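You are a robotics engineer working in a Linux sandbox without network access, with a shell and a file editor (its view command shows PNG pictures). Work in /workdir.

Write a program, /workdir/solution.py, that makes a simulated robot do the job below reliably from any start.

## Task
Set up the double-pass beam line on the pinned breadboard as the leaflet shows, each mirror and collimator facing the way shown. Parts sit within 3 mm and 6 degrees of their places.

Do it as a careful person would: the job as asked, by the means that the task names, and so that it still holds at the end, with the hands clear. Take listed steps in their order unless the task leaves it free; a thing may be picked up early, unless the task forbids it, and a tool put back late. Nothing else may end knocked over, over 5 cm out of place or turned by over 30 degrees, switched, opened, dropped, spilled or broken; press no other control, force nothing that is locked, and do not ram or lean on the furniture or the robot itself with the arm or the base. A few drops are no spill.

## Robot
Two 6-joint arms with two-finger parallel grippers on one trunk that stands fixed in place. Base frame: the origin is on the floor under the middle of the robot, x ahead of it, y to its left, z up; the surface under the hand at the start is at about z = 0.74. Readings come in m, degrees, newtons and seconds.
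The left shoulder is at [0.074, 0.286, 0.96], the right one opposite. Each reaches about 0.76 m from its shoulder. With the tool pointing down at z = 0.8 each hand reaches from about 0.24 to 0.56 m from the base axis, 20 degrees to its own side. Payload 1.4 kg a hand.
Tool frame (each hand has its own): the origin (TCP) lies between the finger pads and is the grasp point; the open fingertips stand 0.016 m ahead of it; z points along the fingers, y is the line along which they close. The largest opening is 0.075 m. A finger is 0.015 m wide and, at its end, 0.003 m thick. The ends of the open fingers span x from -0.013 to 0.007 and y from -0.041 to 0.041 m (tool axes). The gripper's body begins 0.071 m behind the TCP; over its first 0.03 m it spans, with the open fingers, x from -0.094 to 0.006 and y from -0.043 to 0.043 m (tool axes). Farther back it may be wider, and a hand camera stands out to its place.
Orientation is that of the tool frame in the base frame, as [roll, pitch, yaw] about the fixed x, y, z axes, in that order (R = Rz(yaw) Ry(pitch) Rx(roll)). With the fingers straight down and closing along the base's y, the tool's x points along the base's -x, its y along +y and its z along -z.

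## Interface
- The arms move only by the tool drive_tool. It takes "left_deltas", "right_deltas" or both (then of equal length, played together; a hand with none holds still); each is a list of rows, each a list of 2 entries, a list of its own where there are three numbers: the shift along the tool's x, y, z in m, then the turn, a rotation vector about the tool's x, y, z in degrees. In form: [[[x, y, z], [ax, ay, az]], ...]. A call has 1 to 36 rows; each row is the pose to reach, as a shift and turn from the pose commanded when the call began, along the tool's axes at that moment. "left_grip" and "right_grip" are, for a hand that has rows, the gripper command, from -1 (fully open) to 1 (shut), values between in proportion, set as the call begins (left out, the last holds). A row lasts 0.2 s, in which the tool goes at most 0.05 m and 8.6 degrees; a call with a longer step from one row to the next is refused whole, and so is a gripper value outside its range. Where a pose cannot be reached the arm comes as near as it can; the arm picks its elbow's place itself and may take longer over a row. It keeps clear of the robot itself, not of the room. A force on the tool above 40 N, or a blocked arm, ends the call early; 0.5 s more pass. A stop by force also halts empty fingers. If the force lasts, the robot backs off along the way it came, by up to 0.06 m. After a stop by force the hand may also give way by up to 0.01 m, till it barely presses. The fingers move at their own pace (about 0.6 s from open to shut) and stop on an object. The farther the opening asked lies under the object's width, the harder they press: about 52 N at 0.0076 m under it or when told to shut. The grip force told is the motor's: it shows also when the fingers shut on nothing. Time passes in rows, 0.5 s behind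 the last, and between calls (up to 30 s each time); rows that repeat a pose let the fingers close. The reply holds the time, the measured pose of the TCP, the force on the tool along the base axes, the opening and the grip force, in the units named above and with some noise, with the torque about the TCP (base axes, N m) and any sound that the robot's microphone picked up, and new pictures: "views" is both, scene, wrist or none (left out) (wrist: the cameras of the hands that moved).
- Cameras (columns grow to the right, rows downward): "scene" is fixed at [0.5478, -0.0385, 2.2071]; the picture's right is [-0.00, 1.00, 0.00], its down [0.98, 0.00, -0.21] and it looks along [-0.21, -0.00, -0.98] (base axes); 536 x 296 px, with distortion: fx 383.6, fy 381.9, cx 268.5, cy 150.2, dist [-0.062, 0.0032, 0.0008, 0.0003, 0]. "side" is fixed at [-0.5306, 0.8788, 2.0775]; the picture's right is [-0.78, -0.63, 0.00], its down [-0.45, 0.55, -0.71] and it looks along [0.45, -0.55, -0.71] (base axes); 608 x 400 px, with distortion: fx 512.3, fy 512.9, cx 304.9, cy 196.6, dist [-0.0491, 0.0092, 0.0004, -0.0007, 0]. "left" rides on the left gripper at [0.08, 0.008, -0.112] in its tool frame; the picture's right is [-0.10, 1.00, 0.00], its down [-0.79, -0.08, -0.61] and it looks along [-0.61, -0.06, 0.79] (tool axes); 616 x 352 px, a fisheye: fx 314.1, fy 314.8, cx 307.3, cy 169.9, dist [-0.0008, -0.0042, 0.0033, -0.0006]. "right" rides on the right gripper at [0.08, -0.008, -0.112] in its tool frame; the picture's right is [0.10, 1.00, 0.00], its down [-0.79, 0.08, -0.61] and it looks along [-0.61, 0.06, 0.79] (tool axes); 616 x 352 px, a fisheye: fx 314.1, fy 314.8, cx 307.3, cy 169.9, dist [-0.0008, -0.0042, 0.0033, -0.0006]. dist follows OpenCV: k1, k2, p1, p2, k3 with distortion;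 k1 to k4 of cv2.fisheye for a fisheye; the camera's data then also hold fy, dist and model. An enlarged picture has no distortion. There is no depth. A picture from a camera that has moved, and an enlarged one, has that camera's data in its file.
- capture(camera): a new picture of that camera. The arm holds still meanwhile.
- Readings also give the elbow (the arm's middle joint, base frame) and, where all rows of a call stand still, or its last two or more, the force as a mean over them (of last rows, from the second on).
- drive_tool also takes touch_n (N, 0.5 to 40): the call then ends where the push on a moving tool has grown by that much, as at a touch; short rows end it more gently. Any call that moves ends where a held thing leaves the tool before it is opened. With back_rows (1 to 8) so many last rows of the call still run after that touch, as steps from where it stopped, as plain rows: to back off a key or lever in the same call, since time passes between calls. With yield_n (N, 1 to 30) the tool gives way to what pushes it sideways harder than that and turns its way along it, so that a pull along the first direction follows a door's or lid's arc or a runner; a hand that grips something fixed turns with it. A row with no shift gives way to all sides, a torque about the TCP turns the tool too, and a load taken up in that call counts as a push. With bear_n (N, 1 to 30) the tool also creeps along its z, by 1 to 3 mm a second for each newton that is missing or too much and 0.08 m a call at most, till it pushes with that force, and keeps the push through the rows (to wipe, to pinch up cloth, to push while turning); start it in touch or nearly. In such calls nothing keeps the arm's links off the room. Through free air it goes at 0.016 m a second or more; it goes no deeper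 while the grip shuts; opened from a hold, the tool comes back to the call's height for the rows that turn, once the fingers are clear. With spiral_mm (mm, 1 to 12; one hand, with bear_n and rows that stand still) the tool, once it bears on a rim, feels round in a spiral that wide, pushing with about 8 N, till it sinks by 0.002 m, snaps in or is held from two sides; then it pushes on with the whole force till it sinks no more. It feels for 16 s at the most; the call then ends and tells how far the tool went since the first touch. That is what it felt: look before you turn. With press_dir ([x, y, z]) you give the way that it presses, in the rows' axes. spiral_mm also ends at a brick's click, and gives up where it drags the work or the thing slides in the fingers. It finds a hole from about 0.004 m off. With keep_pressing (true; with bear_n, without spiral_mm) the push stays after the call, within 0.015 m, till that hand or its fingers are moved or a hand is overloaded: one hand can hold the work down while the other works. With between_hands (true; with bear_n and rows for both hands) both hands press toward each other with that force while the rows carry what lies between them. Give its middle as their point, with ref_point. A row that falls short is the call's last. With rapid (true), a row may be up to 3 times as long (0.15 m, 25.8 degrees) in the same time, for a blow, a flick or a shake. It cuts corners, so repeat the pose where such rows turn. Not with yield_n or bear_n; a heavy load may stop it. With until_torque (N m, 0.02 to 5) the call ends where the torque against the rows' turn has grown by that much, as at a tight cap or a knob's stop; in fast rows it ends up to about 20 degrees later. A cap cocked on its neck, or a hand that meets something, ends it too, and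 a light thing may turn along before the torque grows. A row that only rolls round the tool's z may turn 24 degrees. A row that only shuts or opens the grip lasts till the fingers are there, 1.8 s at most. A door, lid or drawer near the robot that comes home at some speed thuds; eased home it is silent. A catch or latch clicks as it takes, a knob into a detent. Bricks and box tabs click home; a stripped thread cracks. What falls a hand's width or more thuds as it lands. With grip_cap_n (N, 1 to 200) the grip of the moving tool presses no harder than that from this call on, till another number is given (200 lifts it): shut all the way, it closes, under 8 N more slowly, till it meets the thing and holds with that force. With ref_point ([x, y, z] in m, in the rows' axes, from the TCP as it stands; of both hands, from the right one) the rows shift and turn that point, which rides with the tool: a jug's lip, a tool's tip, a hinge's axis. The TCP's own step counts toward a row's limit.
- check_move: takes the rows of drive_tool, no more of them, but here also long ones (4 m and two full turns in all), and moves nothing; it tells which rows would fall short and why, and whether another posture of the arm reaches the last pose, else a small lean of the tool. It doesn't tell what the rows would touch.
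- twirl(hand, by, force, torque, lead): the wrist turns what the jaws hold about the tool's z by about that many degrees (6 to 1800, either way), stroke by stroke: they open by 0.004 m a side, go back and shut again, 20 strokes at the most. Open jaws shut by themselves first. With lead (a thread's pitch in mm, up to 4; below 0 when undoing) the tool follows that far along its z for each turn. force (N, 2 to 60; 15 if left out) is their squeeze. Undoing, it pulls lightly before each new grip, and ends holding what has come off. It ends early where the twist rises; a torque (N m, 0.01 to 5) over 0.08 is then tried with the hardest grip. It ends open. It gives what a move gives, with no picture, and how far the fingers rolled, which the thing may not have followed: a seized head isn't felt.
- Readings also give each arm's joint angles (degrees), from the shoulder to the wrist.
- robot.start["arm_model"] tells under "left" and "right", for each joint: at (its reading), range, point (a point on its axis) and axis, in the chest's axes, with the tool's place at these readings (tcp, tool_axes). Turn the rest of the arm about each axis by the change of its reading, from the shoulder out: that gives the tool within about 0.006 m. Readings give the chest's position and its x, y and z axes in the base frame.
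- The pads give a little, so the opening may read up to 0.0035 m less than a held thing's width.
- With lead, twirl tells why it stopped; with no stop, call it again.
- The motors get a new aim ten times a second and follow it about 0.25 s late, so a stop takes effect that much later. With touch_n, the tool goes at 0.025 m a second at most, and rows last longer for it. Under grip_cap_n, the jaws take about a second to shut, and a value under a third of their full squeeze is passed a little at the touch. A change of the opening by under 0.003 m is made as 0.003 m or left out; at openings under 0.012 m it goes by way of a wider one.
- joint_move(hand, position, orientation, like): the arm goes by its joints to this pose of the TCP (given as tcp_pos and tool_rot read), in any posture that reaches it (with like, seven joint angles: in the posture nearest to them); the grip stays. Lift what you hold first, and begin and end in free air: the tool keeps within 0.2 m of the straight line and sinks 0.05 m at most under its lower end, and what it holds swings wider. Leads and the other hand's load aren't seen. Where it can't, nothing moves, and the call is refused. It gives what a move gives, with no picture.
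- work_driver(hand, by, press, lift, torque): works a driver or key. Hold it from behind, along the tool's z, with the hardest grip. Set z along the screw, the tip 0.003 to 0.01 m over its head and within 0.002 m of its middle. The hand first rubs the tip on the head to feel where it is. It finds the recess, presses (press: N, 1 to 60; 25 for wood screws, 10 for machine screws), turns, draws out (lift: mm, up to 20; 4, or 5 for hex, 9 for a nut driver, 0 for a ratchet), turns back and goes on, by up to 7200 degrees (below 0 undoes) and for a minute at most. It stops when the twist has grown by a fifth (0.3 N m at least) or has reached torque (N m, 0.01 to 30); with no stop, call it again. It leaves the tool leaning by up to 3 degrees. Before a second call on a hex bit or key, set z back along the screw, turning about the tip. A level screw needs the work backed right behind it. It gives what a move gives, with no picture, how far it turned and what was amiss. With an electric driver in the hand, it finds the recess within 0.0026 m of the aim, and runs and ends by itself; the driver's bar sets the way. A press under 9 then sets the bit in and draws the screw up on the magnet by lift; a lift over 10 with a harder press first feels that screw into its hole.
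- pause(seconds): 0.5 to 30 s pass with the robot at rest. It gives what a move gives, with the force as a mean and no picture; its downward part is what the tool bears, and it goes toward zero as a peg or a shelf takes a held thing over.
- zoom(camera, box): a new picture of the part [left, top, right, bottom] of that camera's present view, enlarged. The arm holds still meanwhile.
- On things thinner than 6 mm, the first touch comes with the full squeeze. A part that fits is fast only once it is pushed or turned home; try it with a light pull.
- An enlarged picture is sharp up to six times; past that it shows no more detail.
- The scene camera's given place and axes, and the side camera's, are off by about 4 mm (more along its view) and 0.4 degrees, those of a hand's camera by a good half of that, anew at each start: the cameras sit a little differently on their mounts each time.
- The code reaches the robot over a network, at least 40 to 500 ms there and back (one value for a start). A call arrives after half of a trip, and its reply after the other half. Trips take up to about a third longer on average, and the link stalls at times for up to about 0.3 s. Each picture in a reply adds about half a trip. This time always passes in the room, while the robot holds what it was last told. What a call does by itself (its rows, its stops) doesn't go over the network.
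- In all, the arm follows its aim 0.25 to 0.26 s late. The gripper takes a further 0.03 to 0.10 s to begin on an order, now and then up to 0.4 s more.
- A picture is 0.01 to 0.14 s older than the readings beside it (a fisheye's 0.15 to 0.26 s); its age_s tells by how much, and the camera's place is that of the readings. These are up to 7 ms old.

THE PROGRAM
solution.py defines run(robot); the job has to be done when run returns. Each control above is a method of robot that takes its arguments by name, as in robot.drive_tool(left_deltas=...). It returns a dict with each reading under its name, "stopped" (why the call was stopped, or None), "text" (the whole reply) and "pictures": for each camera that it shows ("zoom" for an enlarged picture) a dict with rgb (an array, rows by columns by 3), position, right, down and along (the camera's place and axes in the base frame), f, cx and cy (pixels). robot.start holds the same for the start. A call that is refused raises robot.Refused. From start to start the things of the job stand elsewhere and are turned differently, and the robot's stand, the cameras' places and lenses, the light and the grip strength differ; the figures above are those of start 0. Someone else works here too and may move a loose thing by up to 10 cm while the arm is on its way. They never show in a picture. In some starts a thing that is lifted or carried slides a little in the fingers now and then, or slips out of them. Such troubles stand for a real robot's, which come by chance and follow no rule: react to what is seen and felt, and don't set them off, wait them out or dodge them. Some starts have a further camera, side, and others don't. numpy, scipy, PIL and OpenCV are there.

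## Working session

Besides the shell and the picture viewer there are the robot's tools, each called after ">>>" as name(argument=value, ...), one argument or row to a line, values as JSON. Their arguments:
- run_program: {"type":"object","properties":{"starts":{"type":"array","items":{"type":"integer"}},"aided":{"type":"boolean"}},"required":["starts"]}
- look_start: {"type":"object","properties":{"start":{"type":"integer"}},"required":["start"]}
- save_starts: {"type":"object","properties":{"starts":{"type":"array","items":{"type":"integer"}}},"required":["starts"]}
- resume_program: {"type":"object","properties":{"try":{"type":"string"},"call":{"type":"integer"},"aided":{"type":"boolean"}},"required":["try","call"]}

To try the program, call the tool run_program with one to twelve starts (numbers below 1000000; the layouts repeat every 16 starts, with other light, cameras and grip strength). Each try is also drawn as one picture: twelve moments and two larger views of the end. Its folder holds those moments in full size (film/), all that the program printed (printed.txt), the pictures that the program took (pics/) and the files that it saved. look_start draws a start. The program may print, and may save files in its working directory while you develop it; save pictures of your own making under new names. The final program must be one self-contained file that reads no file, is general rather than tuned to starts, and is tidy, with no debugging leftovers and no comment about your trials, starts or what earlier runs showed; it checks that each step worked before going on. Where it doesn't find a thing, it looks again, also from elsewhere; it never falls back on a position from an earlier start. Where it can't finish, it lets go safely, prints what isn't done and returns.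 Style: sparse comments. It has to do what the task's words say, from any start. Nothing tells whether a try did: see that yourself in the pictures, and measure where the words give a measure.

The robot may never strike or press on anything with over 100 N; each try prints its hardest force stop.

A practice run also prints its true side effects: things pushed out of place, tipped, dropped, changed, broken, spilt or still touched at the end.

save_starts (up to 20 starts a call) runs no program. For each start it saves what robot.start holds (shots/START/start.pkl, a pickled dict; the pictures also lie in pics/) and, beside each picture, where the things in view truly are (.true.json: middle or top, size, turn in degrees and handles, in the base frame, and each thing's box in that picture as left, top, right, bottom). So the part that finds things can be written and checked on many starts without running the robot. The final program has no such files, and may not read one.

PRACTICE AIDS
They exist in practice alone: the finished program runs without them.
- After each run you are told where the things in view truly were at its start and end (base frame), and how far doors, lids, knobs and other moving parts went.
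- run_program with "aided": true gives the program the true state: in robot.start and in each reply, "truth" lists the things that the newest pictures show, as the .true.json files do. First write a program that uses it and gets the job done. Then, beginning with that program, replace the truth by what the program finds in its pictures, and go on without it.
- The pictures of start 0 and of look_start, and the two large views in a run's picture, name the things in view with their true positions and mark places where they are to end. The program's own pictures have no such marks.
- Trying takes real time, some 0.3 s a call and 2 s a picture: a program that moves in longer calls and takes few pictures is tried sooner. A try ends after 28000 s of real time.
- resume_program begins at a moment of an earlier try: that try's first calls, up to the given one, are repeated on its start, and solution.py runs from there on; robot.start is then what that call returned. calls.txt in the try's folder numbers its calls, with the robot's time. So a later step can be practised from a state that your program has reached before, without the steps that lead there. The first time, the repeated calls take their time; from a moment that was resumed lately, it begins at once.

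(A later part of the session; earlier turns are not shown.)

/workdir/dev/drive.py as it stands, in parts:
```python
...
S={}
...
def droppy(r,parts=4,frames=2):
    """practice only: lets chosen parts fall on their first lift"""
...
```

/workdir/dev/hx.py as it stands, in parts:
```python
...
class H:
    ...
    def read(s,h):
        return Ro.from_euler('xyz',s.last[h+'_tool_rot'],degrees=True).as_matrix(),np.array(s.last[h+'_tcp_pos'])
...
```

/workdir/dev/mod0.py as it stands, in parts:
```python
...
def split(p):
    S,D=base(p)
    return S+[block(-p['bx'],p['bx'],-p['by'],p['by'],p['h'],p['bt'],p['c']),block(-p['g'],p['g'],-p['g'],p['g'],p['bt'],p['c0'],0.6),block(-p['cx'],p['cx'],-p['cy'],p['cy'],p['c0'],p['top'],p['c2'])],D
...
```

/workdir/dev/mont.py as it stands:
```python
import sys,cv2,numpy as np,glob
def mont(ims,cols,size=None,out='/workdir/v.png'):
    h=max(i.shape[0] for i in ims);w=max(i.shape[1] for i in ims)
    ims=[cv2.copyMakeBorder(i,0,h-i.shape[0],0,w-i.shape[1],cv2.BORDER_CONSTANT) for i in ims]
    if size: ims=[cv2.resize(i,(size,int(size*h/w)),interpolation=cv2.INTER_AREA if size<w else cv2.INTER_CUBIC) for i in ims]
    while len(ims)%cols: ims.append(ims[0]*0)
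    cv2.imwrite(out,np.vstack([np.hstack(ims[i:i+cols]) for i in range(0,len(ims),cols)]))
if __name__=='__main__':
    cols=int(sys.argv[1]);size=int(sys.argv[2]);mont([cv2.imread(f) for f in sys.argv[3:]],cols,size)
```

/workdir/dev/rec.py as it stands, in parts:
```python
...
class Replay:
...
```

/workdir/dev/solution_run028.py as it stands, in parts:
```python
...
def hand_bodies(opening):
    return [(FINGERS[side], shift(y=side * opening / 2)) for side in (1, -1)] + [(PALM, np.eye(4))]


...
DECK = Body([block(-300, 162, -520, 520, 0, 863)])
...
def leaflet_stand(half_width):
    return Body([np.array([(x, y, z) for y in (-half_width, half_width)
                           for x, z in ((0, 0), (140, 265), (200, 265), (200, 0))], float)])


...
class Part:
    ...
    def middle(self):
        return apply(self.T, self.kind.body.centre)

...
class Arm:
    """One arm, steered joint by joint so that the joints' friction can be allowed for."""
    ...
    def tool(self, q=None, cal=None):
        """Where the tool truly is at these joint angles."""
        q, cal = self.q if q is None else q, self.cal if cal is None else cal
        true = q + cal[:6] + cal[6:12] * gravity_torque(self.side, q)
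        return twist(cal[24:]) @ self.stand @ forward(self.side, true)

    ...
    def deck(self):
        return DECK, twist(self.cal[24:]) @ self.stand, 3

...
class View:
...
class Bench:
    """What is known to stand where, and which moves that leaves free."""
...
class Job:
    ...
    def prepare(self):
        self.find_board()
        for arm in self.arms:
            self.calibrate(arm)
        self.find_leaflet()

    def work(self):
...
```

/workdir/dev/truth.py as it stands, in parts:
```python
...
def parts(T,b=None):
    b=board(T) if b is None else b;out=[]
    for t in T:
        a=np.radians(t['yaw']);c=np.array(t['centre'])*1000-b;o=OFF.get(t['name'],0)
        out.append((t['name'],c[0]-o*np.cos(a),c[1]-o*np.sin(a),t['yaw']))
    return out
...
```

View /workdir/runs/028_start122/film.png

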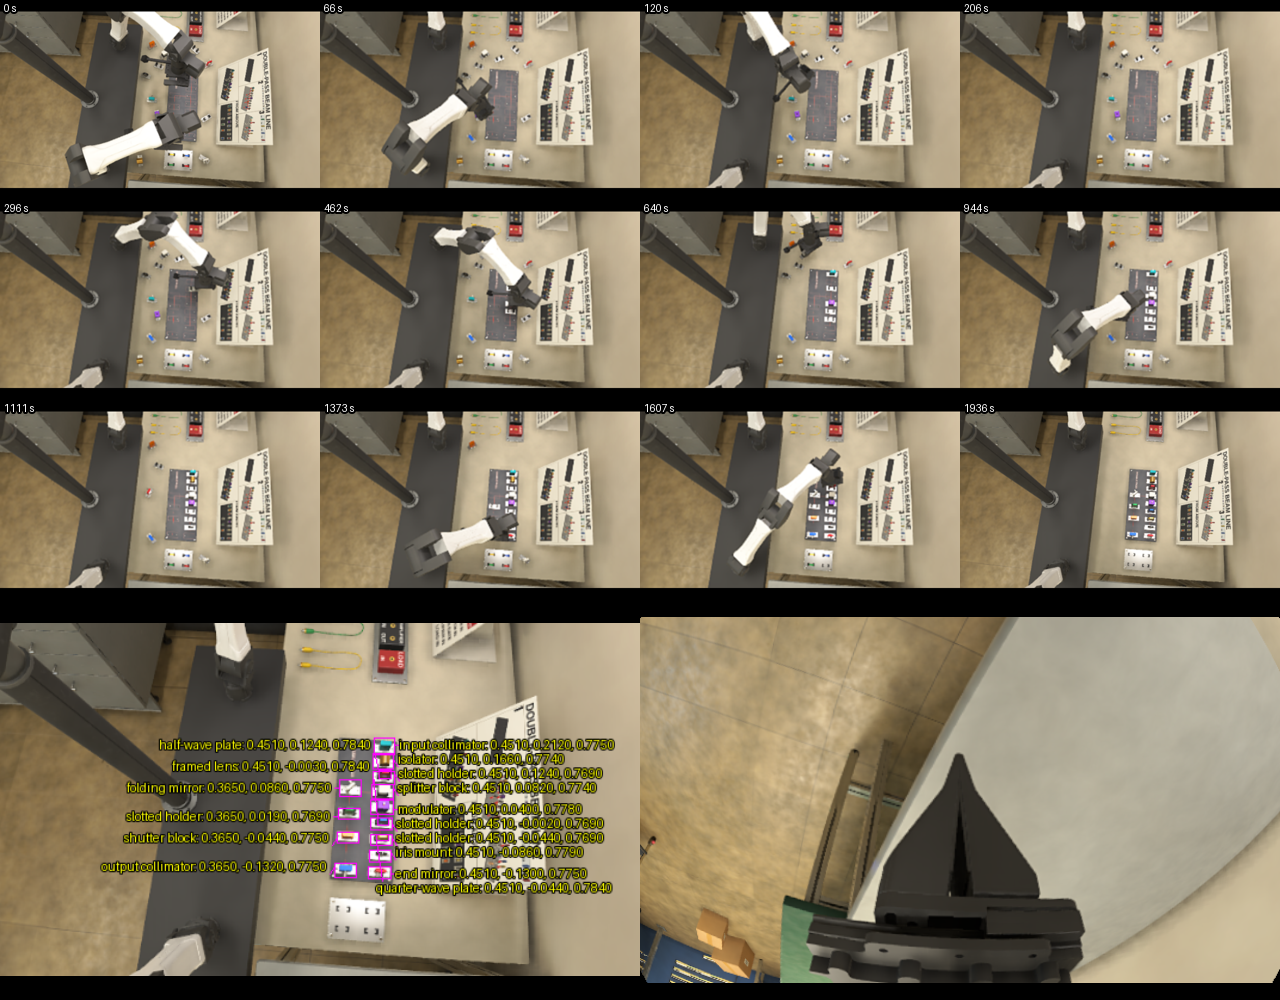

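```bash
cd /workdir; cat > dev/green.py <<'E'
"""montage of the last close picture of each run that shows the green frame best"""
import sys,glob,cv2,numpy as np
tiles=[]
for d in sorted(glob.glob(f'/workdir/runs/{sys.argv[1]}_start*')):
    fs=sorted(glob.glob(d+'/pics/*_zoom.png'),key=lambda f:int(f.split('/')[-1].split('_')[0]))[-6:]
    best=None
    for f in fs:
        im=cv2.imread(f);h=cv2.cvtColor(im,cv2.COLOR_BGR2HSV)
        m=((h[...,0]>55)&(h[...,0]<80)&(h[...,1]>110)&(h[...,2]>40)).astype(np.uint8)
        n,l,st,c=cv2.connectedComponentsWithStats(cv2.morphologyEx(m,cv2.MORPH_OPEN,np.ones((3,3))))
        if n>1:
            k=1+st[1:,4].argmax()
            if best is None or st[k,4]>best[0]: best=(st[k,4],im,c[k])
    _,im,c=best;r=im.shape[0]//5
    t=cv2.resize(cv2.getRectSubPix(im,(2*r,2*r),(float(c[0]),float(c[1]))),(300,300));cv2.putText(t,d.split('start')[1],(5,22),0,.7,(0,255,255),2);tiles.append(t)
while len(tiles)%4: tiles.append(tiles[0]*0)
cv2.imwrite('/workdir/v.png',np.vstack([np.hstack(tiles[i:i+4]) for i in range(0,len(tiles),4)]))
E
python3 dev/green.py 028
```

```text
(no output)
```

View /workdir/v.png

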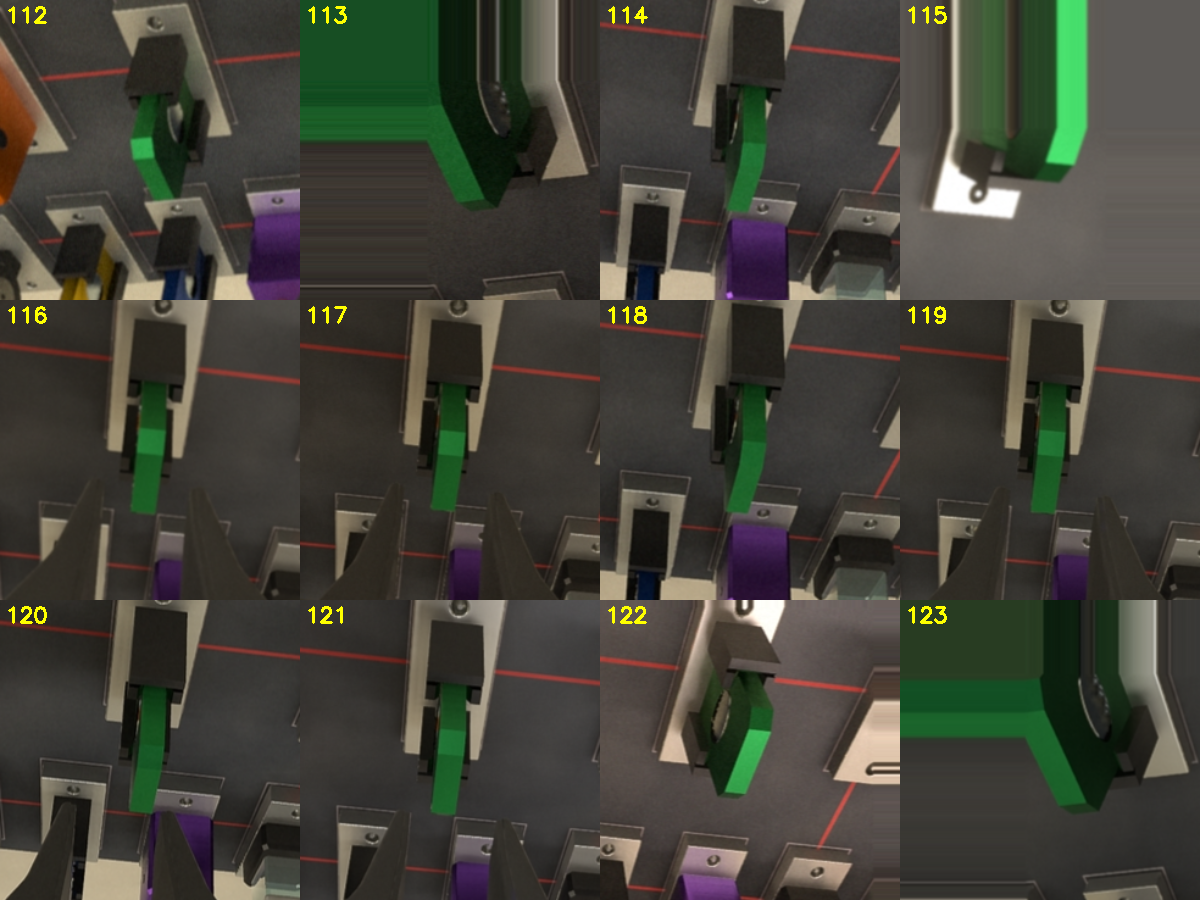

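```bash
cd /workdir; for d in runs/02[3-7]_start*; do [ -f $d/log.txt ] && awk -v d=$d '/== CARRY/{c=$0} /left the tool|has slipped/{if(!(p==c)){print d, substr(c,1,110)"  <<"substr($0,1,70)}; p=c}' $d/log.txt; done | grep -v "^runs/027.*DROP" | cut -c1-230; cat dev/t50.py; cat dev/res.py; cat dev/dump.py
```

```text
runs/024_start53 == CARRY end mirr>None l c3.3 tilt10/10 w28 room74/31  <<[462 933s] !! perform: the left arm was stopped: stopped in row 9 (lef
runs/024_start53 == CARRY output c>12 r c0.5 tilt10/10 w14 room83/75  <<[574 1123s] !! perform: the right arm was stopped: stopped in row 7 (r
runs/025_start65 == CARRY modulato>4 l c0.7 tilt25/25 w24 room76/36  <<[183 396s] !! perform: the left arm was stopped: stopped in row 7 (lef
runs/026_start77 == CARRY holder>10 l c1.0 tilt35/35 w14 room56/29  <<[496 1109s] !! perform: the left arm was stopped: stopped in row 8 (le
runs/026_start78 == CARRY modulato>4 r c0.7 tilt20/20 w30 room44/57  <<[318 794s] !! perform: the right arm was stopped: stopped in row 12 (r
runs/026_start78 == CARRY output c>12 r c0.7 tilt25/25 w30 room26/37  <<[537 1201s] !! perform: the right arm was stopped: stopped in row 8 (r
runs/026_start78 == CARRY output c>12 r c0.7 tilt25/25 w30 room28/37  <<[587 1252s] !! perform: the right arm was stopped: stopped in row 11 (
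runs/026_start80 == CARRY holder>10 l c0.4 tilt15/15 w14 room83/32  <<[476 1100s] !! perform: the left arm was stopped: stopped in row 10 (l
runs/027_start107 == CARRY ('iris>7 r c0.6 tilt25/25 w7 room55/33', 'rest', 0, 0, [-199.0, 88.0])  <<[407 707s] !! survey: the right arm was stopped: stopped in row 17 (ri
runs/027_start98 == CARRY ('shutter>11 r c0.4 tilt10/10 w14 room89/43', 'rest', 0, 0, [-165.0, -109.0])  <<[665 1162s] !! perform: the right arm was stopped: stopped in row 8 (r
runs/027_start99 == CARRY ('holder>2 r c0.5 tilt20/20 w14 room28/67', 'rest', 0, 0, [-85.0, 276.0])  <<[269 422s] !! perform: the right arm was stopped: stopped in row 10 (r
runs/027_start99 == CARRY ('shutter>11 r c0.4 tilt15/15 w14 room29/82', 'rest', 0, 0, [-146.0, 281.0])  <<[640 1066s] !! perform: the right arm was stopped: stopped in row 9 (r
"""planner with one part lying near where it stood"""
from t6 import *
def case(seed,face=0.8):
    rng=np.random.default_rng(seed);s=seed%16;w,b=world(s)
    for a in w.arms: a.cal[:6]=rng.normal(0,1.7,6)
    p=w.parts[rng.integers(len(w.parts))]
    free=[k for k in range(len(STATIONS))]
    ks=[k for k in free if STATIONS[k][0]==p.name];st=ks[rng.integers(len(ks))];free.remove(st)
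    frac=1 if st>=PINNED else rng.uniform(0,.7) if st<9 else rng.uniform(.7,1)
    for k in free:
        if k<PINNED and (rng.uniform()<frac/.7 if k<9 else rng.uniform()<(frac-.7)/.3):
            o=next(o for o in w.parts if o is not p and o.station is None and o.name==STATIONS[k][0]);o.T=STATIONS[k][1];o.station=k
    R=p.kind.rests;faces=[k for k in range(1,len(R)) if abs(R[k][2,0])>.9];others=[k for k in range(1,len(R)) if k not in faces]
    r=rng.choice(faces if rng.uniform()<face else others);T0=p.T
    for _ in range(300):
        T=shift(*(T0[:2,3]+rng.normal(0,30,2)),TABLE)@turn('z',rng.uniform(0,360))@R[r];P=apply(T,p.kind.body.skin)
        if FIXTURES.distance(P+(0,0,.5))[P[:,2]>TABLE+1].min()>0 and w.leaflet[0].distance(apply(inv(w.leaflet[1]),P)).min()>0 and all(bd.distance(apply(inv(t),P)).min()>1 for bd,t in w.bodies(p)) and (P[:,0]+b[0]).min()>170: break
    p.T=T;return w,b,p,st
if __name__=='__main__':
  for seed in eval(sys.argv[1]):
    w,b,p,st=case(seed);t=time.time();out=[];head=f"{seed} {p.name[:9]} r{p.rest} {(p.middle[:2]).round().astype(int).tolist()} b{b[0]:.0f}"
    w.parts=[p]+[o for o in w.parts if o is not p]
    for o in w.parts[1:]: o.carries=99
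    while c:=w.next_carry():
        p.T=c.goal;p.T=p.settled if c.station is None else p.T;p.station=c.station;p.carries+=1;out.append(desc(c).split('>')[1].replace('None',f'r{p.rest}'))
    print('ok  ' if p.station is not None else 'FAIL',head,round(time.time()-t),'s','; '.join(out)[:170],flush=True)
"""rebuilds the job's state at call N of a recorded run (with that run's code), then hands over to the live robot"""
from rec import *
import importlib.util,os
class Reached(BaseException): pass
def rebuild(run,N):
    spec=importlib.util.spec_from_file_location('old',f'/workdir/runs/{run}/sol.py');old=importlib.util.module_from_spec(spec);sys.modules['old']=old;spec.loader.exec_module(old)
    c=f'/workdir/runs/{run}/state{N}.pkl'
    if os.path.exists(c): return old,pickle.load(open(c,'rb'))
    class R(Replay):
        def __getattr__(s,name):
            if s.n>=N: raise Reached
            return Replay.__getattr__(s,name)
    import io,contextlib
    j=old.Job(R(run))
    with contextlib.redirect_stdout(io.StringIO()):
        try: getattr(j,'prepare',int)();j.work()
        except Reached: pass
    for a in j.arms: a.robot=None
    j.overhead.robot=None
    pickle.dump(j,open(c,'wb'));return old,j
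def attach(j,r):
    for a in j.arms: a.robot=r
    j.overhead.robot=r
if __name__=='__main__': old,j=rebuild(sys.argv[1],int(sys.argv[2]));a=j.active;print(a.name,a.load and a.load.part.name,a.q)
"""replays a run and stores every close sighting: (call, what, name, picture, camera, tool, opening, T, others)"""
import sys,os
if __name__=='__main__' and os.path.exists(f'/workdir/runs/{sys.argv[1]}/sol.py'): sys.path.insert(0,f'/workdir/runs/{sys.argv[1]}')
from drive import *
def dump(run,N=1e9):
    class R(Replay):
        def __getattr__(s,k):
            assert s.n<N;return Replay.__getattr__(s,k)
    r=R(run);D=[];j=Job(r)
    def keep(what,view,part,T):
        a=j.active;D.append(dict(n=r.n,what=what,name=part.name,pic=dict(rgb=view.rgb,f=view.f,cx=view.middle[0],cy=view.middle[1]),view=view,tool0=view.camera@inv(a.eye),cam0=view.camera.copy(),opening=a.opening,T=T,others=[(p.name,p.T,p.station) for p in j.bench.parts if p is not part]))
    if os.path.exists(f'/workdir/runs/{run}/drops.txt'): S.update(r=r,t=0,log=open(os.devnull,'w'));droppy(r,*map(int,open(f'/workdir/runs/{run}/drops.txt').read().split()))
    f=Job.sight
    def sight(j,view,part,slack,*a):
        o=f(j,view,part,slack,*a);keep('seated' if slack<3 else 'loose',view,part,o.T);return o
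    Job.sight=sight
    g=Job.sight_load
    def sl(j,arm):
        L=arm.load;b=dict(anchor=L.anchor,hold=L.hold,lscore=L.score,width=L.width,load=L.__dict__.setdefault("uid",len(D)));view=g(j,arm);keep('held',view,arm.load.part,arm.load.part.T);D[-1].update(b);return view
    Job.sight_load=sl
    G=[];gr=Arm.grip
    def grip(a,w): gr(a,w);G.append(dict(n=r.n,w=w,tool=a.tool(),eye=a.eye,cal=a.cal.copy(),lead=a.lead.copy(),arm=a.name,q=a.q))
    Arm.grip=grip
    try: j.prepare();j.work()
    except Exception as e: print(r.n,repr(e)[:200])
    for d in D:
        v=d.pop('view');M=v.camera@inv(d.pop('cam0'));d.update(camera=v.camera,tool=M@d.pop('tool0'),T=M@d['T'],board=not np.allclose(M,np.eye(4)) or d['what']=='seated')
    pickle.dump(G,open(f'/workdir/runs/{run}/grips.pkl','wb'));pickle.dump(D,open(f'/workdir/runs/{run}/views.pkl','wb'));print(len(D))
def views(run,keep=lambda d:True):
    D=[d for d in pickle.load(open(f'/workdir/runs/{run}/views.pkl','rb')) if keep(d)]
    for d in D: d['view']=View(d['pic'],d['camera'],[(b,d['tool']@t,2) for b,t in hand_bodies(d['opening'])]);d['covers']=[(KINDS[n].body,T,1.5) for n,T,_ in d['others']]
    return D
def crop(d,T=None,sc=3,w=200,draw=True):
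    v=d['view'];T=d['T'] if T is None else T;b=KINDS[d['name']].body;im=base(v,sc,0.75)
    if draw: drawfit(im,v,b,T,d['covers'],9)
    c=(v.pixels(apply(T,b.corners)).min(0)+v.pixels(apply(T,b.corners)).max(0))/2*sc;h=int(w*sc/2)
    return cv2.getRectSubPix(im,(2*h,2*h),tuple(c.round()+.5))
if __name__=='__main__': dump(sys.argv[1],*map(int,sys.argv[2:]))
```

```bash
cd /workdir; for s in 96 97 98 99 100 101 102 103 104 105 106 107; do echo "== $s"; grep -h "not done" runs/027_start$s/printed.txt | cut -c1-60; grep "DROPPED.*frame" runs/027_start$s/log.txt; done
```

```text
== 96
not done: the iris at x 43, y -126 mm on the breadboard
not done: the end mirror at x 43, y -168 mm on the breadboar
[827 1529s]  DROPPED red frame from 74 at [  31. -314.]
[949 1762s]  DROPPED green frame from 55 at [ -41. -313.]
== 97
not done: the red frame at x 43, y 84 mm on the breadboard
not done: the blue frame at x 43, y -42 mm on the breadboard
[907 1635s]  DROPPED red frame from 74 at [  31. -315.]
[1006 1813s]  DROPPED blue frame from 51 at [  31. -266.]
== 98
[971 1708s]  DROPPED yellow frame from 26 at [ -42. -266.]
[1058 1818s]  DROPPED green frame from 57 at [ -42. -315.]
== 99
not done: the red frame at x 43, y 84 mm on the breadboard
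not done: the blue frame at x 43, y -42 mm on the breadboard
[929 1535s]  DROPPED red frame from 34 at [  30. -314.]
[1091 1773s]  DROPPED blue frame from 46 at [  30. -266.]
== 100
not done: the output collimator at x -43, y -168 mm on the b
not done: the blue frame at x 43, y -42 mm on the breadboard
[897 1694s]  DROPPED blue frame from 61 at [  31. -266.]
[981 1816s]  DROPPED yellow frame from 47 at [ -41. -266.]
== 101
not done: the blue frame at x 43, y -42 mm on the breadboard
not done: the green frame at x -43, y -21 mm on the breadboa
[909 1571s]  DROPPED blue frame from 31 at [  30. -267.]
[1050 1786s]  DROPPED green frame from 50 at [ -41. -315.]
== 102
[945 1565s]  DROPPED red frame from 47 at [  30. -315.]
[1065 1781s]  DROPPED green frame from 74 at [ -41. -314.]
== 103
[880 1501s]  DROPPED blue frame from 66 at [  30. -265.]
[903 1531s]  DROPPED yellow frame from 32 at [ -42. -266.]
== 104
[833 1445s]  DROPPED red frame from 40 at [  30. -314.]
[982 1687s]  DROPPED yellow frame from 30 at [ -41. -266.]
== 105
not done: the red frame at x 43, y 84 mm on the breadboard
[867 1465s]  DROPPED red frame from 56 at [  31. -314.]
[1022 1734s]  DROPPED yellow frame from 55 at [ -41. -266.]
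== 106
not done: the blue frame at x 43, y -42 mm on the breadboard
[873 1660s]  DROPPED blue frame from 26 at [  31. -266.]
[965 1790s]  DROPPED yellow frame from 29 at [ -42. -266.]
== 107
not done: the iris at x 43, y -126 mm on the breadboard
[871 1446s]  DROPPED red frame from 40 at [  31. -314.]
[979 1660s]  DROPPED yellow frame from 46 at [ -41. -266.]
```

```bash
cd /workdir; head -c 1500 runs/028_start115/calls.txt; echo; grep -n -i "left the tool\|stopp" runs/028_start*/calls.txt | cut -c1-260 | head; for d in runs/0[01]*_start* runs/02[0-6]*_start*; do [ -f $d/log.txt ] && awk -v d=$d '/== CARRY/{c=$0} /SLID/{if(!(p==c)){print d, substr(c,1,60)"  <<"substr($0,1,90)}; p=c}' $d/log.txt; done | tail -60 | cut -c1-190
```

```text
1 1.7 s joint_move
2 4.1 s joint_move
3 4.4 s zoom
4 5.0 s zoom
5 13.4 s drive_tool
6 13.8 s zoom
7 19.0 s drive_tool
8 19.3 s zoom
9 24.5 s drive_tool
10 24.9 s zoom
11 29.2 s drive_tool
12 29.6 s zoom
13 36.3 s drive_tool
14 36.6 s zoom
15 45.2 s drive_tool
16 47.0 s drive_tool
17 47.3 s zoom
18 55.7 s drive_tool
19 56.9 s drive_tool
20 57.2 s zoom
21 61.6 s drive_tool
22 61.9 s zoom
23 65.9 s drive_tool
24 66.2 s zoom
25 74.2 s drive_tool
26 74.5 s zoom
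27 80.1 s drive_tool
28 80.4 s zoom
29 84.2 s drive_tool
30 84.5 s zoom
31 88.6 s drive_tool
32 88.9 s zoom
33 93.3 s drive_tool
34 93.6 s zoom
35 103.8 s drive_tool
36 111.9 s drive_tool
37 114.7 s drive_tool
38 115.0 s zoom
39 119.4 s drive_tool
40 119.7 s zoom
41 123.2 s drive_tool
42 123.5 s zoom
43 129.2 s drive_tool
44 129.5 s zoom
45 137.3 s drive_tool
46 137.6 s zoom
47 142.2 s drive_tool
48 142.4 s zoom
49 148.0 s drive_tool
50 148.3 s zoom
51 152.7 s drive_tool
52 153.0 s zoom
53 157.2 s drive_tool
54 157.5 s zoom
55 162.2 s drive_tool
56 162.5 s zoom
57 166.7 s drive_tool
58 167.0 s zoom
59 170.2 s drive_tool
60 170.5 s zoom
61 179.0 s drive_tool
62 180.2 s drive_tool
63 187.6 s drive_tool
64 188.0 s zoom
65 196.2 s drive_tool
66 196.6 s zoom
67 197.2 s zoom
68 199.2 s zoom
69 200.3 s zoom
70 201.3 s zoom
71 202.4 s zoom
72 203.4 s zoom
73 204.4 s zoom
74 205.3 s zoom
75 206.2 s zoom
76 207.2 s zoom
77 208.1 s zoom
78 209.0 s zoom
79 209.9 s zoom
80 210.9 s zoom
81 211.8 s zoom
82 212.6 s zoom
83 213.6 s zoom
84 
runs/025_start66 == CARRY folding >9 l c1.1 tilt30/30 w28 room26/75  <<[682 1351s]  load 0.60 [-0.7, -0.1, -0.4, -0.0, -0.7, -0.3] SLID 
runs/025_start67 == CARRY iris>7 r c0.5 tilt5/5 w7 room79/59  <<[234 474s]  load 0.80 [1.7, -0.3, -0.9, -0.7, 3.8, -0.1] SLID 
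runs/025_start67 == CARRY shutter>11 r c0.4 tilt15/15 w14 room28/82  <<[409 791s]  load 0.84 [-0.4, -0.2, -0.9, -0.2, -1.1, -0.3] SLID 
runs/025_start67 == CARRY folding >9 r c0.6 tilt10/10 w28 room41/31  <<[521 996s]  load 0.63 [-0.2, -0.5, -1.0, 0.5, -0.1, -0.1] SLID 
runs/025_start68 == CARRY iris>7 r c0.4 tilt10/10 w7 room57/40  <<[163 348s]  load 0.76 [2.1, 0.3, -1.7, -0.9, 4.5, 0.2] SLID 
runs/025_start68 == CARRY holder>6 r c1.5 tilt40/40 w34 room19/44  <<[359 720s]  load 0.60 [0.7, -0.0, -0.3, -1.5, -0.3, -1.5] SLID 
runs/025_start69 == CARRY holder>None l c3.5 tilt50/50 w14 room16/45 skew30  <<[237 547s]  load 0.60 [9.6, 1.1, -7.2, 0.4, 14.6, 0.3] SLID 
runs/025_start69 == CARRY holder>5 r c3.9 tilt55/55 w34 room18/17  <<[266 607s]  load 0.60 [-0.4, -0.5, 1.4, -1.3, -0.3, -1.4] SLID 
runs/025_start69 == CARRY iris>7 r c0.5 tilt20/20 w7 room86/41  <<[538 1170s]  load 0.83 [-0.2, -0.3, -1.2, 0.3, -1.3, -0.0] SLID 
runs/025_start69 == CARRY output c>12 r c0.5 tilt10/10 w14 room84/75  <<[612 1321s]  load 0.66 [-0.4, -0.3, -2.2, 0.0, -1.9, 0.2] SLID 
runs/025_start70 == CARRY isolator>None l c5.0 tilt55/55 w28 room13/37 skew-1  <<[128 265s]  load 0.66 [-1.5, -0.3, 2.3, 0.2, 1.6, -0.9] SLID 
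runs/025_start70 == CARRY iris>7 r c1.0 tilt35/35 w7 room55/42  <<[147 313s]  load 0.80 [6.0, -0.6, 1.0, -0.2, 4.6, 0.2] SLID 
runs/025_start70 == CARRY isolator>1 l c1.4 tilt40/40 w28 room31/21  <<[272 575s]  load 0.74 [2.5, -0.1, -3.2, 0.6, 2.7, 0.3] SLID 
runs/025_start70 == CARRY output c>12 r c0.9 tilt0/0 w30 room41/20  <<[556 1121s]  load 0.69 [1.4, -0.5, -1.3, -0.1, 0.9, 0.2] SLID 
runs/025_start71 == CARRY end mirr>8 r c0.7 tilt20/20 w28 room36/27  <<[312 653s]  load 0.64 [0.9, 0.3, 4.9, -0.4, -1.7, -0.2] SLID 
runs/025_start71 == CARRY isolator>1 r c1.9 tilt20/20 w28 room22/22  <<[376 773s]  load 0.75 [0.2, 0.1, -2.4, 0.3, -0.7, -0.0] SLID 
runs/025_start71 == CARRY folding >9 r c0.6 tilt10/10 w28 room33/33  <<[464 947s]  load 0.62 [-0.4, -0.4, -0.9, 0.5, -0.2, 0.1] SLID 
runs/025_start72 == CARRY modulato>4 l c0.8 tilt30/30 w24 room58/28  <<[250 502s]  load 0.73 [0.3, 0.8, -1.0, -1.0, 1.0, -0.0] SLID 
runs/025_start72 == CARRY folding >9 r c2.2 tilt30/30 w10 room27/36  <<[543 1014s]  load 0.60 [1.8, -1.8, -3.8, 0.0, -0.5, -0.2] SLID 
runs/025_start73 == CARRY iris>7 r c0.5 tilt20/20 w7 room68/29  <<[168 338s]  load 0.82 [0.1, -0.4, -3.3, 0.0, -1.1, -0.1] SLID 
runs/025_start73 == CARRY modulato>None r c2.8 tilt35/35 w30 room19/43 skew-1  <<[361 698s]  load 0.60 [-2.6, 0.2, 0.4, -1.3, -0.8, -2.8] SLID 
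runs/025_start73 == CARRY folding >9 r c2.0 tilt20/20 w10 room65/47  <<[609 1136s]  load 0.63 [-1.4, -0.9, 0.2, -0.1, -1.3, 0.0] SLID 
runs/025_start75 == CARRY shutter>11 l c0.4 tilt10/10 w14 room60/30  <<[422 780s]  load 0.78 [0.2, 0.2, -2.8, 0.1, -1.9, -0.1] SLID 
runs/026_start76 == CARRY input co>0 l c0.6 tilt20/20 w30 room33/67  <<[241 627s]  load 0.64 [2.1, 0.5, 0.3, 0.2, -0.1, 0.1] SLID 
runs/026_start76 == CARRY iris>7 r c3.0 tilt0/0 w30 room34/55  <<[385 960s]  load 0.64 [2.0, -0.9, -2.2, 0.5, 1.7, -1.3] SLID 
runs/026_start77 == CARRY end mirr>8 r c0.6 tilt10/10 w28 room74/36  <<[407 937s]  load 0.69 [3.6, 0.3, 9.4, -0.2, 2.6, 0.1] SLID 
runs/026_start77 == CARRY blue fra>14 r c0.4 tilt15/15 w6 room70/42  <<[636 1348s]  load 0.68 [1.5, 0.2, -2.5, -1.0, -0.4, 0.6] SLID 
runs/026_start77 == CARRY yellow f>15 r c0.4 tilt10/10 w6 room75/31  <<[854 1819s]  load 0.60 [8.9, 0.0, 4.4, -0.4, 6.6, 1.0] SLID 
runs/026_start78 == CARRY splitter>3 r c0.9 tilt10/10 w24 room47/34  <<[403 900s]  load 0.74 [1.8, -0.6, 3.6, 0.3, 2.7, 0.3] SLID 
runs/026_start78 == CARRY shutter>11 r c0.4 tilt10/10 w14 room65/83  <<[484 1081s]  load 0.77 [0.7, -0.1, -2.1, -0.6, 1.6, -0.1] SLID 
runs/026_start78 == CARRY modulato>None r c3.6 tilt50/40 w30 room99/48 skew15  <<[824 1776s]  load 0.73 [-3.5, 0.3, 2.0, -0.8, -0.5, -0.1] SLID 
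runs/026_start79 == CARRY holder>5 l c1.1 tilt35/35 w14 room57/31  <<[226 534s]  load 0.81 [-0.3, 0.7, -0.2, 0.3, 0.7, 0.4] SLID 
runs/026_start79 == CARRY iris>7 r c1.1 tilt35/35 w7 room19/88  <<[263 661s]  load 0.72 [1.2, -0.0, -2.6, -0.8, 0.0, 0.0] SLID 
runs/026_start79 == CARRY input co>0 l c0.5 tilt10/10 w14 room58/38  <<[387 933s]  load 0.61 [1.6, 0.8, -0.7, -0.1, 5.0, 0.4] SLID 
runs/026_start79 == CARRY shutter>11 r c0.4 tilt10/10 w14 room65/68  <<[412 991s]  load 0.83 [-0.2, 0.0, -2.3, -0.6, -4.9, -0.1] SLID 
runs/026_start79 == CARRY output c>12 r c0.5 tilt10/10 w14 room74/79  <<[428 1020s]  load 0.81 [3.1, -0.0, 0.4, -0.2, 3.8, -0.3] SLID 
runs/026_start80 == CARRY holder>6 r c1.3 tilt40/40 w34 room31/43  <<[307 765s]  load 0.62 [5.3, -0.3, 6.4, -0.2, 0.2, 0.2] SLID 
runs/026_start80 == CARRY iris>None l c2.9 tilt45/45 w7 room11/60  <<[343 836s]  load 0.83 [-3.4, 0.5, -2.5, -0.3, -0.1, -0.1] SLID 
runs/026_start80 == CARRY iris>7 r c0.4 tilt10/10 w7 room84/63  <<[371 896s]  load 0.92 [-0.2, -0.3, -1.4, -0.1, -1.4, 0.0] SLID 
runs/026_start81 == CARRY output c>12 r c0.5 tilt10/10 w14 room32/72  <<[517 1269s]  load 0.70 [-1.3, -0.8, -3.7, 0.7, -6.4, -0.2] SLID 
runs/026_start82 == CARRY holder>10 l c1.0 tilt35/35 w14 room53/55  <<[551 1196s]  load 0.75 [-0.9, 0.2, 1.8, -0.1, 1.5, -1.1] SLID 
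runs/026_start82 == CARRY folding >9 l c1.1 tilt30/30 w28 room23/75  <<[578 1251s]  load 0.60 [0.2, -0.1, -1.5, 0.4, -0.8, -0.3] SLID 
runs/026_start82 == CARRY red fram>13 r c3.2 tilt50/50 w6 room84/22  <<[618 1341s]  load 0.70 [-7.4, -0.2, 8.7, -0.1, -2.6, -0.1] SLID 
runs/026_start82 == CARRY yellow f>15 r c0.6 tilt25/25 w6 room99/24  <<[807 1778s]  load 0.71 [-13.2, 0.2, 14.0, 0.2, -4.5, -0.7] SLID 
runs/026_start85 == CARRY holder>2 l c1.0 tilt35/35 w14 room27/39  <<[252 652s]  load 0.76 [-0.9, -0.1, 0.5, 0.2, 0.2, -0.1] SLID 
runs/026_start85 == CARRY input co>None l c2.2 tilt30/30 w30 room24/86  <<[320 812s]  load 0.78 [-4.5, -0.8, -2.6, 1.0, -0.5, -0.4] SLID 
runs/026_start85 == CARRY holder>None l c3.6 tilt50/50 w14 room17/40 skew30  <<[382 942s]  load 0.73 [14.8, 1.3, -12.9, -0.5, 20.2, 0.8] SLID 
runs/026_start85 == CARRY iris>7 r c0.5 tilt20/20 w7 room85/42  <<[468 1134s]  load 0.85 [-0.8, -0.5, -1.1, -0.2, -1.7, 0.1] SLID 
runs/026_start85 == CARRY output c>12 r c0.5 tilt10/10 w14 room84/75  <<[548 1314s]  load 0.73 [-0.6, -0.3, -2.0, -0.2, -1.6, -0.3] SLID 
runs/026_start85 == CARRY holder>None l c3.6 tilt56/45 w34 room22/41 skew15  <<[830 1958s]  load 0.68 [-2.7, 0.1, 4.6, -0.0, -1.4, -0.2] SLID 
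runs/026_start86 == CARRY yellow f>15 r c0.9 tilt35/35 w6 room104/27  <<[793 1723s]  load 0.74 [-5.3, 0.3, 5.2, -0.3, -2.6, -0.4] SLID 
runs/026_start86 == CARRY yellow f>15 r c0.9 tilt35/35 w6 room56/27  <<[955 2057s]  load 0.68 [-0.4, -0.3, 8.3, 0.4, -0.2, -0.8] SLID 
runs/026_start88 == CARRY holder>6 l c1.9 tilt40/40 w14 room38/18  <<[405 1095s]  load 0.75 [-0.1, 0.5, -0.4, -0.1, 0.9, 0.3] SLID 
runs/026_start88 == CARRY output c>12 r c0.5 tilt10/10 w14 room85/63  <<[564 1463s]  load 0.84 [-1.6, -0.6, -0.6, 0.1, -1.7, 0.1] SLID 
runs/026_start88 == CARRY holder>10 l c0.9 tilt30/30 w34 room22/52  <<[591 1532s]  load 0.60 [-0.8, 0.2, 0.3, -0.1, 0.1, 0.2] SLID 
runs/026_start88 == CARRY folding >9 r c2.2 tilt30/30 w10 room25/36  <<[625 1623s]  load 0.60 [-0.9, -1.3, 0.0, 0.2, -1.1, 0.1] SLID 
runs/026_start88 == CARRY red fram>13 l c0.5 tilt25/25 w6 room64/40  <<[670 1745s]  load 0.65 [8.4, 0.3, 3.3, 0.1, 6.4, -0.4] SLID 
runs/026_start88 == CARRY green fr>16 r c0.6 tilt25/25 w6 room98/36  <<[775 2022s]  load 0.60 [-3.3, -0.1, 1.8, -0.8, -2.4, 0.3] SLID 
runs/026_start90 == CARRY splitter>3 l c0.9 tilt5/5 w24 room47/52  <<[298 744s]  load 0.79 [3.6, 0.3, 4.8, -0.3, 4.9, -0.5] SLID 
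runs/026_start91 == CARRY red fram>None r c1.4 tilt25/25 w6 room97/29  <<[491 1256s]  load 0.64 [1.7, -0.9, -3.9, -0.7, -1.6, -0.0] SLID 
```

```bash
cd /workdir/dev; cat rec.py; cat viz.py; cat t6.py | head -50; ls ../runs/027_start99 | head -20; sed -n '/DROPPED red/,$p' ../runs/027_start99/log.txt | cut -c1-200 | head -70
```

```text
import pickle,time,sys,traceback,numpy as np
np.set_printoptions(precision=2,suppress=True,linewidth=200)
class Rec:
    def __init__(s,r): s.r=r;s.start=r.start;s.Refused=r.Refused;s.f=open('calls.pkl','wb');pickle.dump(r.start,s.f);s.n=0;s.truth=r.start.get('truth');s.t=0
    def __getattr__(s,name):
        def call(**kw):
            t=time.time()
            try: out=getattr(s.r,name)(**kw)
            except s.Refused as e:
                pickle.dump((name,kw,('refused',str(e))),s.f);raise
            s.t+=time.time()-t
            s.n+=1;pickle.dump((name,kw,out),s.f);s.f.flush()
            if out.get('truth'): s.truth=out['truth']
            return out
        return call
class Refused(Exception): pass
class Replay:
    Refused=Refused
    def __init__(s,run): s.f=open(f'/workdir/runs/{run}/calls.pkl','rb');s.start=pickle.load(s.f);s.n=0;s.truth=s.start.get('truth')
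    def __getattr__(s,name):
        def call(**kw):
            n,k,out=pickle.load(s.f);s.n+=1;s.kw=k
            assert n==name,(s.n,n,name)
            if isinstance(out,tuple): raise Refused(out[1])
            if out.get('truth'): s.truth=out['truth']
            return out
        return call
import cv2,numpy as np,sol
from sol import *
from mont import mont
def base(v,sc=1.5,gamma=0.8): return cv2.resize((255*(v.rgb[:,:,::-1]/255.)**gamma).astype(np.uint8),None,fx=sc,fy=sc,interpolation=cv2.INTER_CUBIC)
def dots(im,v,U,cols,r=7):
    sc=im.shape[1]/v.size[0]
    for (x,y),c in zip(U,cols):
        if abs(x)<3000 and abs(y)<3000: cv2.circle(im,(int((x+.5)*sc*8-4),int((y+.5)*sc*8-4)),r,c,-1,cv2.LINE_AA,3)
    return im
def drawfit(im,v,body,T,covers=(),r=7):
    E=v.edges_of(body,T,covers)
    if len(E[0])==0: return im
    o,w,J=v.edge_offsets(T,E,2);s=np.sqrt(w)*np.exp(-.5*(o/.9)**2)
    return dots(im,v,v.pixels(apply(T,E[0])),[(0,255,0) if k>.5 else (255,0,255) for k in s],r)
def label(im,t,y=18): cv2.putText(im,t,(5,y),0,.6,(0,0,0),4);cv2.putText(im,t,(5,y),0,.6,(0,255,255),1);return im
def loadviews(run):
    import pickle
    return [View(p,c,[(b,T@t,2.5) for b,t in hand_bodies(o)]) for p,c,T,o in pickle.load(open(f'/workdir/runs/{run}/views.pkl','rb'))]
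from fake import *
import sys
LEAF={**pickle.load(open('/workdir/dev/leaf0.pkl','rb')),**pickle.load(open('/workdir/dev/leaf1.pkl','rb')),0:shift(185,-20,TABLE),10:shift(185,-20,TABLE)}
def world(s):
    class R: start=pickle.load(open(f'../shots/{s}/start.pkl','rb'))
    b=truth.board(truth.layout(s));arms=[Arm(R,n,shift(*-b)) for n in('right','left')];w=Bench(arms)
    for p in trueparts(s): w.add(p,0)
    w.leaflet=(leaflet_stand(215),LEAF[s]);return w,b
def desc(c):
    T=c.goal@c.grasp;S=turned(c.part.T,c.skew)@c.grasp
    return f"{c.part.name[:8]}>{c.station} {c.arm.name[0]} c{c.cost:.1f} tilt{np.degrees(np.arccos(-S[2,2])):.0f}/{np.degrees(np.arccos(-T[2,2])):.0f} w{c.width:.0f} room{c.arm.solve(S)[1]:.0f}/{c.arm.solve(T)[1]:.0f}"+(f' skew{c.skew}' if c.skew else '')
if __name__=='__main__':
  for s in map(int,sys.argv[1:]):
    w,b=world(s);t=time.time();n=0;out=[]
    while c:=w.next_carry():
        n+=1
        if c.cost>4 or c.station is None: out.append(desc(c))
        assert c.station is None or not w.taken(c.part,c.station)
        c.part.T=c.goal;c.part.station=c.station;c.part.carries+=1
    print(s,b[:2].round(),n,'carries',round(time.time()-t),'s','; '.join(out),'LEFT',[(p.name,(p.T[:2,3]+b[:2]).round().tolist(),round(heading(p.T))) for p in w.parts if p.station is None],flush=True)
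calls.pkl
calls.txt
drops.txt
film
film.png
log.txt
pics
printed.txt
sol.py
solution.py
[929 1535s]  DROPPED red frame from 34 at [  30. -314.]
[929 1535s] !! perform: dropped
[940 1545s] survey missing [] [('yellow', -41, -266, -90, 0.7), ('green ', -41, -314, -90, 0.67), ('blue f', 30, -266, -89, 0.63), ('red fr', 21, -321, -93, 0.7)]
[940 1546s] 
== CARRY ('red fram>13 r c0.4 tilt16/15 w6 room89/40', 'rest', 0, 0, [20.0, -320.0])
[943 1550s]  sight red frame 0.29 [-2.27  0.76  0.07 -0.66  0.77 -1.37] z -6.0
[943 1550s] !! perform: the red frame is not where it was seen
[985 1581s]  identify [  20. -320.] ['red frame'] ('red frame', array([  13., -317.,    7.]), 3, 0.77)
[987 1584s]  sight red frame 0.25 [ 0.06  0.4  -1.38  0.42  0.7   1.47] z 6.2
[989 1588s]  sight red frame 0.13 [-0.25  2.56 -0.04  0.94  1.1  -0.21] z -3.1
[989 1588s] !! verify: the red frame is not where it was seen
[992 1593s]  identify [  20. -320.] ['red frame'] None
[994 1597s]  identify [  20. -320.] ['red frame'] None
[997 1605s]  identify [ 99. 383.] ['red frame'] None
[1000 1613s]  identify [  60. -311.] ['red frame'] None
[1002 1616s]  identify [  66. -255.] ['red frame'] None
[1004 1620s]  identify [  20. -320.] ['red frame'] ('red frame', array([  27., -318.,   -6.]), 0, 0.65)
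[1006 1623s]  sight red frame 0.21 [-2.29  0.62 -0.17 -0.03 -0.89 -0.79] z -5.9
[1006 1623s] !! verify: the red frame is not where it was seen
[1009 1628s]  identify [  60. -311.] ['red frame'] None
[1011 1630s]  identify [  66. -255.] ['red frame'] None
[1013 1633s]  identify [ -62. -335.] ['red frame'] None
[1015 1635s]  identify [ -71. -293.] ['red frame'] None
[1017 1638s]  identify [ -62. -243.] ['red frame'] None
[1019 1640s]  identify [   7. -237.] ['red frame'] None
[1022 1647s]  identify [ 96. 383.] ['red frame'] None
[1024 1650s]  identify [ 31. 377.] ['red frame'] None
[1024 1650s] survey missing ['red frame'] [('yellow', -41, -266, -90, 0.7), ('green ', -41, -314, -90, 0.67), ('blue f', 30, -266, -89, 0.63)]
[1024 1650s] 
== CARRY ('yellow f>15 r c0.4 tilt10/10 w6 room88/67', 'rest', 0, 0, [-41.0, -265.0])
[1028 1657s]  sight yellow frame 0.80 [-0.08 -0.83  0.4  -0.4   0.41 -0.32] z -5.6
[1030 1659s]  reach mm [-2.38  0.38 -1.15] give 0.011
[1031 1660s]  sight yellow frame 0.82 [ 0.27  0.23  0.22  0.03  0.1  -0.07] z -5.4
[1032 1662s]  home_in True 1 nudges [-0.18  0.15  0.07]
[1033 1663s]  reach mm [ 2.29 -0.83  1.89] give 0.010
[1035 1666s]  home_in True 2 nudges [-0.18  0.09 -0.13]
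[1036 1667s]  grip 0 -> 5.1
[1039 1673s]  load 0.70 [0.0, 0.0, -0.5, -0.5, 0.0, 0.1]  
[1041 1677s]  reach mm [-2.3   0.27 -1.97] give 0.012
[1042 1678s]  load 0.66 [-0.2, 0.3, -0.1, 0.3, 0.1, -0.0]  
[1042 1679s]  board ('0.66 n1118', [-0.13, 0.07, -0.88, -0.0, 0.03, -0.06], [0.07, 0.03, 0.12, 0.05, 0.07, 0.03])
[1042 1679s]  off goal [-1.18 -0.18 30.53  0.25 -0.4   0.54] corr [0.11 0.05 0.85]
[1044 1683s]  home_in True 2 nudges [-0.14 -0.14 -0.01]
[1045 1684s]  load 0.61 [-0.1, 0.0, -0.1, 0.6, 0.2, -0.2]  
[1045 1685s]  board ('0.66 n1099', [0.02, -0.51, -0.97, -0.1, -0.01, -0.01], [0.07, 0.03, 0.12, 0.05, 0.07, 0.03])
[1045 1685s]  off goal [-0.44  0.49 30.89  0.39 -0.97  0.58] corr [-0.12  0.58  0.77]
[1047 1695s]  shake [ -1.62   0.39 -11.3 ]
[1048 1701s]  shake [-1.31  0.34  0.79]
[1050 1703s]  load 0.61 [-0.3, -0.3, -0.0, -0.0, 0.1, -0.1]  
[1050 1703s]  board ('0.64 n967', [0.02, 0.73, -0.75, -0.03, -0.08, 0.12], [0.07, 0.03, 0.11, 0.04, 0.08, 0.03])
[1050 1703s]  off goal [ 0.62 -1.09  1.47 -1.52 -1.1   0.93] corr [ 0.29 -0.79  0.61]
[1050 1703s]  PRESS True
[1051 1705s]  grip 18 -> 18.0
[1054 1708s]  board ('0.66 n1153', [-0.24, 0.49, -0.9, -0.04, 0.0, 0.07], [0.08, 0.03, 0.13, 0.05, 0.07, 0.03])
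[1054 1708s]  sight yellow frame 0.81 [ 0.13 -0.19  0.12  0.02 -0.04 -0.23] z 8.1
[1054 1708s]  JUDGE yellow frame 15 15 True
[1054 1709s] 
== CARRY ('green fr>16 r c0.4 tilt10/10 w6 room87/79', 'rest', 0, 0, [-41.0, -313.0])
[1057 1712s]  sight green frame 0.82 [-0.02 -0.78  0.5  -0.3   0.29 -0.26] z -5.5
[1059 1714s]  reach mm [-0.83 -0.59 -0.52] give 0.010
[1060 1715s]  sight green frame 0.86 [ 0.5   0.07  0.11  0.01 -0.1  -0.02] z -5.4
[1060 1715s]  home_in True 0 nudges [-0.1  -0.19 -0.19]
[1061 1717s]  reach mm [ 1.37 -0.65  1.71] give 0.008
[1062 1718s]  home_in True 1 nudges [-0.06  0.13 -0.  ]
[1063 1719s]  grip 0 -> 5.1
[1066 1726s]  load 0.71 [-0.2, 0.1, -0.4, -0.6, 0.1, 0.2]  
[1068 1730s]  reach mm [-0.49  0.5  -1.6 ] give 0.013
[1069 1731s]  load 0.68 [-0.1, -0.0, -0.4, -0.5, 0.2, 0.1]  
[1069 1732s]  board ('0.64 n1748', [-0.44, 0.03, -0.64, 0.05, 0.06, 0.02], [0.06, 0.02, 0.07, 0.03, 0.06, 0.02])
[1069 1732s]  off goal [-1.77  1.69 31.06  0.6   0.36  0.21] corr [0.34 0.12 0.56]
```

```bash
cd /workdir/dev; export OMP_NUM_THREADS=1 OPENBLAS_NUM_THREADS=1; cat > dump2.py <<'E'
"""replays a run and stores the close looks of search and verify with the bench's state"""
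import sys,os
if __name__=='__main__': sys.path.insert(0,f'/workdir/runs/{sys.argv[1]}')
from drive import *
def dump(run):
    r=Replay(run);D=[];j=Job(r);S.update(r=r,t=0,log=open(os.devnull,'w'))
    if os.path.exists(f'/workdir/runs/{run}/drops.txt'): droppy(r,*map(int,open(f'/workdir/runs/{run}/drops.txt').read().split()))
    def state(): b=j.bench;return dict(parts=[(p.name,p.T,p.station,p.score) for p in b.parts],rack=dict(b.rack),leaflet=b.leaflet[1],truth=r.truth,stand=j.arms[0].stand,cals=[a.cal.copy() for a in j.arms],stands=[a.stand for a in j.arms],deck=j.arms[0].deck[1])
    def keep(what,view,**k):
        a=j.active;D.append(dict(n=r.n,what=what,pic=dict(rgb=view.rgb,f=view.f,cx=view.middle[0],cy=view.middle[1]),camera=view.camera,tool=a.tool(),opening=a.opening,**state(),**k))
    f=Job.identify
    def identify(j,view,point,names,close):
        if close: keep('identify',view,point=point,names=names)
        return f(j,view,point,names,close)
    Job.identify=identify
    g=Job.locate
    def locate(j,view,part):
        if part.rest or part.carries>1 or not part.carries or abs(part.T[2,2])<.99: keep('locate',view,name=part.name,T=part.T,point=part.middle)
        return g(j,view,part)
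    Job.locate=locate
    try: j.prepare();j.work()
    except Exception as e: print(r.n,repr(e)[:200])
    pickle.dump((D,state()),open(f'/workdir/runs/{run}/looks.pkl','wb'));print(run,len(D))
def bench(run,d):
    class R: start=pickle.load(open(f'/workdir/runs/{run}/calls.pkl','rb'))
    arms=[Arm(R,n,s) for n,s in zip(('right','left'),d['stands'])]
    for a,c in zip(arms,d['cals']): a.cal=c
    w=Bench(arms);w.rack=dict(d['rack']);w.leaflet=(leaflet_stand(215),d['leaflet'])
    for n,T,st,sc in d['parts']: p=Part(n,T,sc);p.station=st;w.parts.append(p)
    return w
def looks(run):
    D,end=pickle.load(open(f'/workdir/runs/{run}/looks.pkl','rb'))
    for d in D: d['view']=View(d['pic'],d['camera'],[(b,d['tool']@t,2) for b,t in hand_bodies(d['opening'])]+[(DECK,d['deck'],3)])
    return D,end
if __name__=='__main__':
    import io,contextlib
    with contextlib.redirect_stdout(io.StringIO()) as o: dump(sys.argv[1])
    print(o.getvalue().splitlines()[-2:])
E
(for s in 96 97 99 100; do python3 dump2.py 027_start$s; done > /tmp/a.txt 2>&1 &
for s in 101 105 106 107; do python3 dump2.py 027_start$s; done > /tmp/b.txt 2>&1; wait); cat /tmp/a.txt /tmp/b.txt
```

```text
Still running in the background as job /tmp/bash_jobs.1000/900a1ae7ddf1 (pid 11659).
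```

```bash
cat /tmp/a.txt /tmp/b.txt; ps aux | grep dump2 | head; free -m
```

```text
['the iris is not where it was seen', '027_start96 160']
['dropped', '027_start97 41']
['the red frame is not where it was seen', '027_start99 102']
['dropped', '027_start101 136']
['the red frame is not where it was seen', '027_start105 114']
['the blue frame is not where it was seen', '027_start106 97']
['dropped', '027_start107 42']
agent    11900  0.0  0.0   4320  2660 ?        S    22:41   0:00 grep dump2
               total        used        free      shared  buff/cache   available
Mem:            3984         520        2818          13         928        3464
Swap:              0           0           0
```

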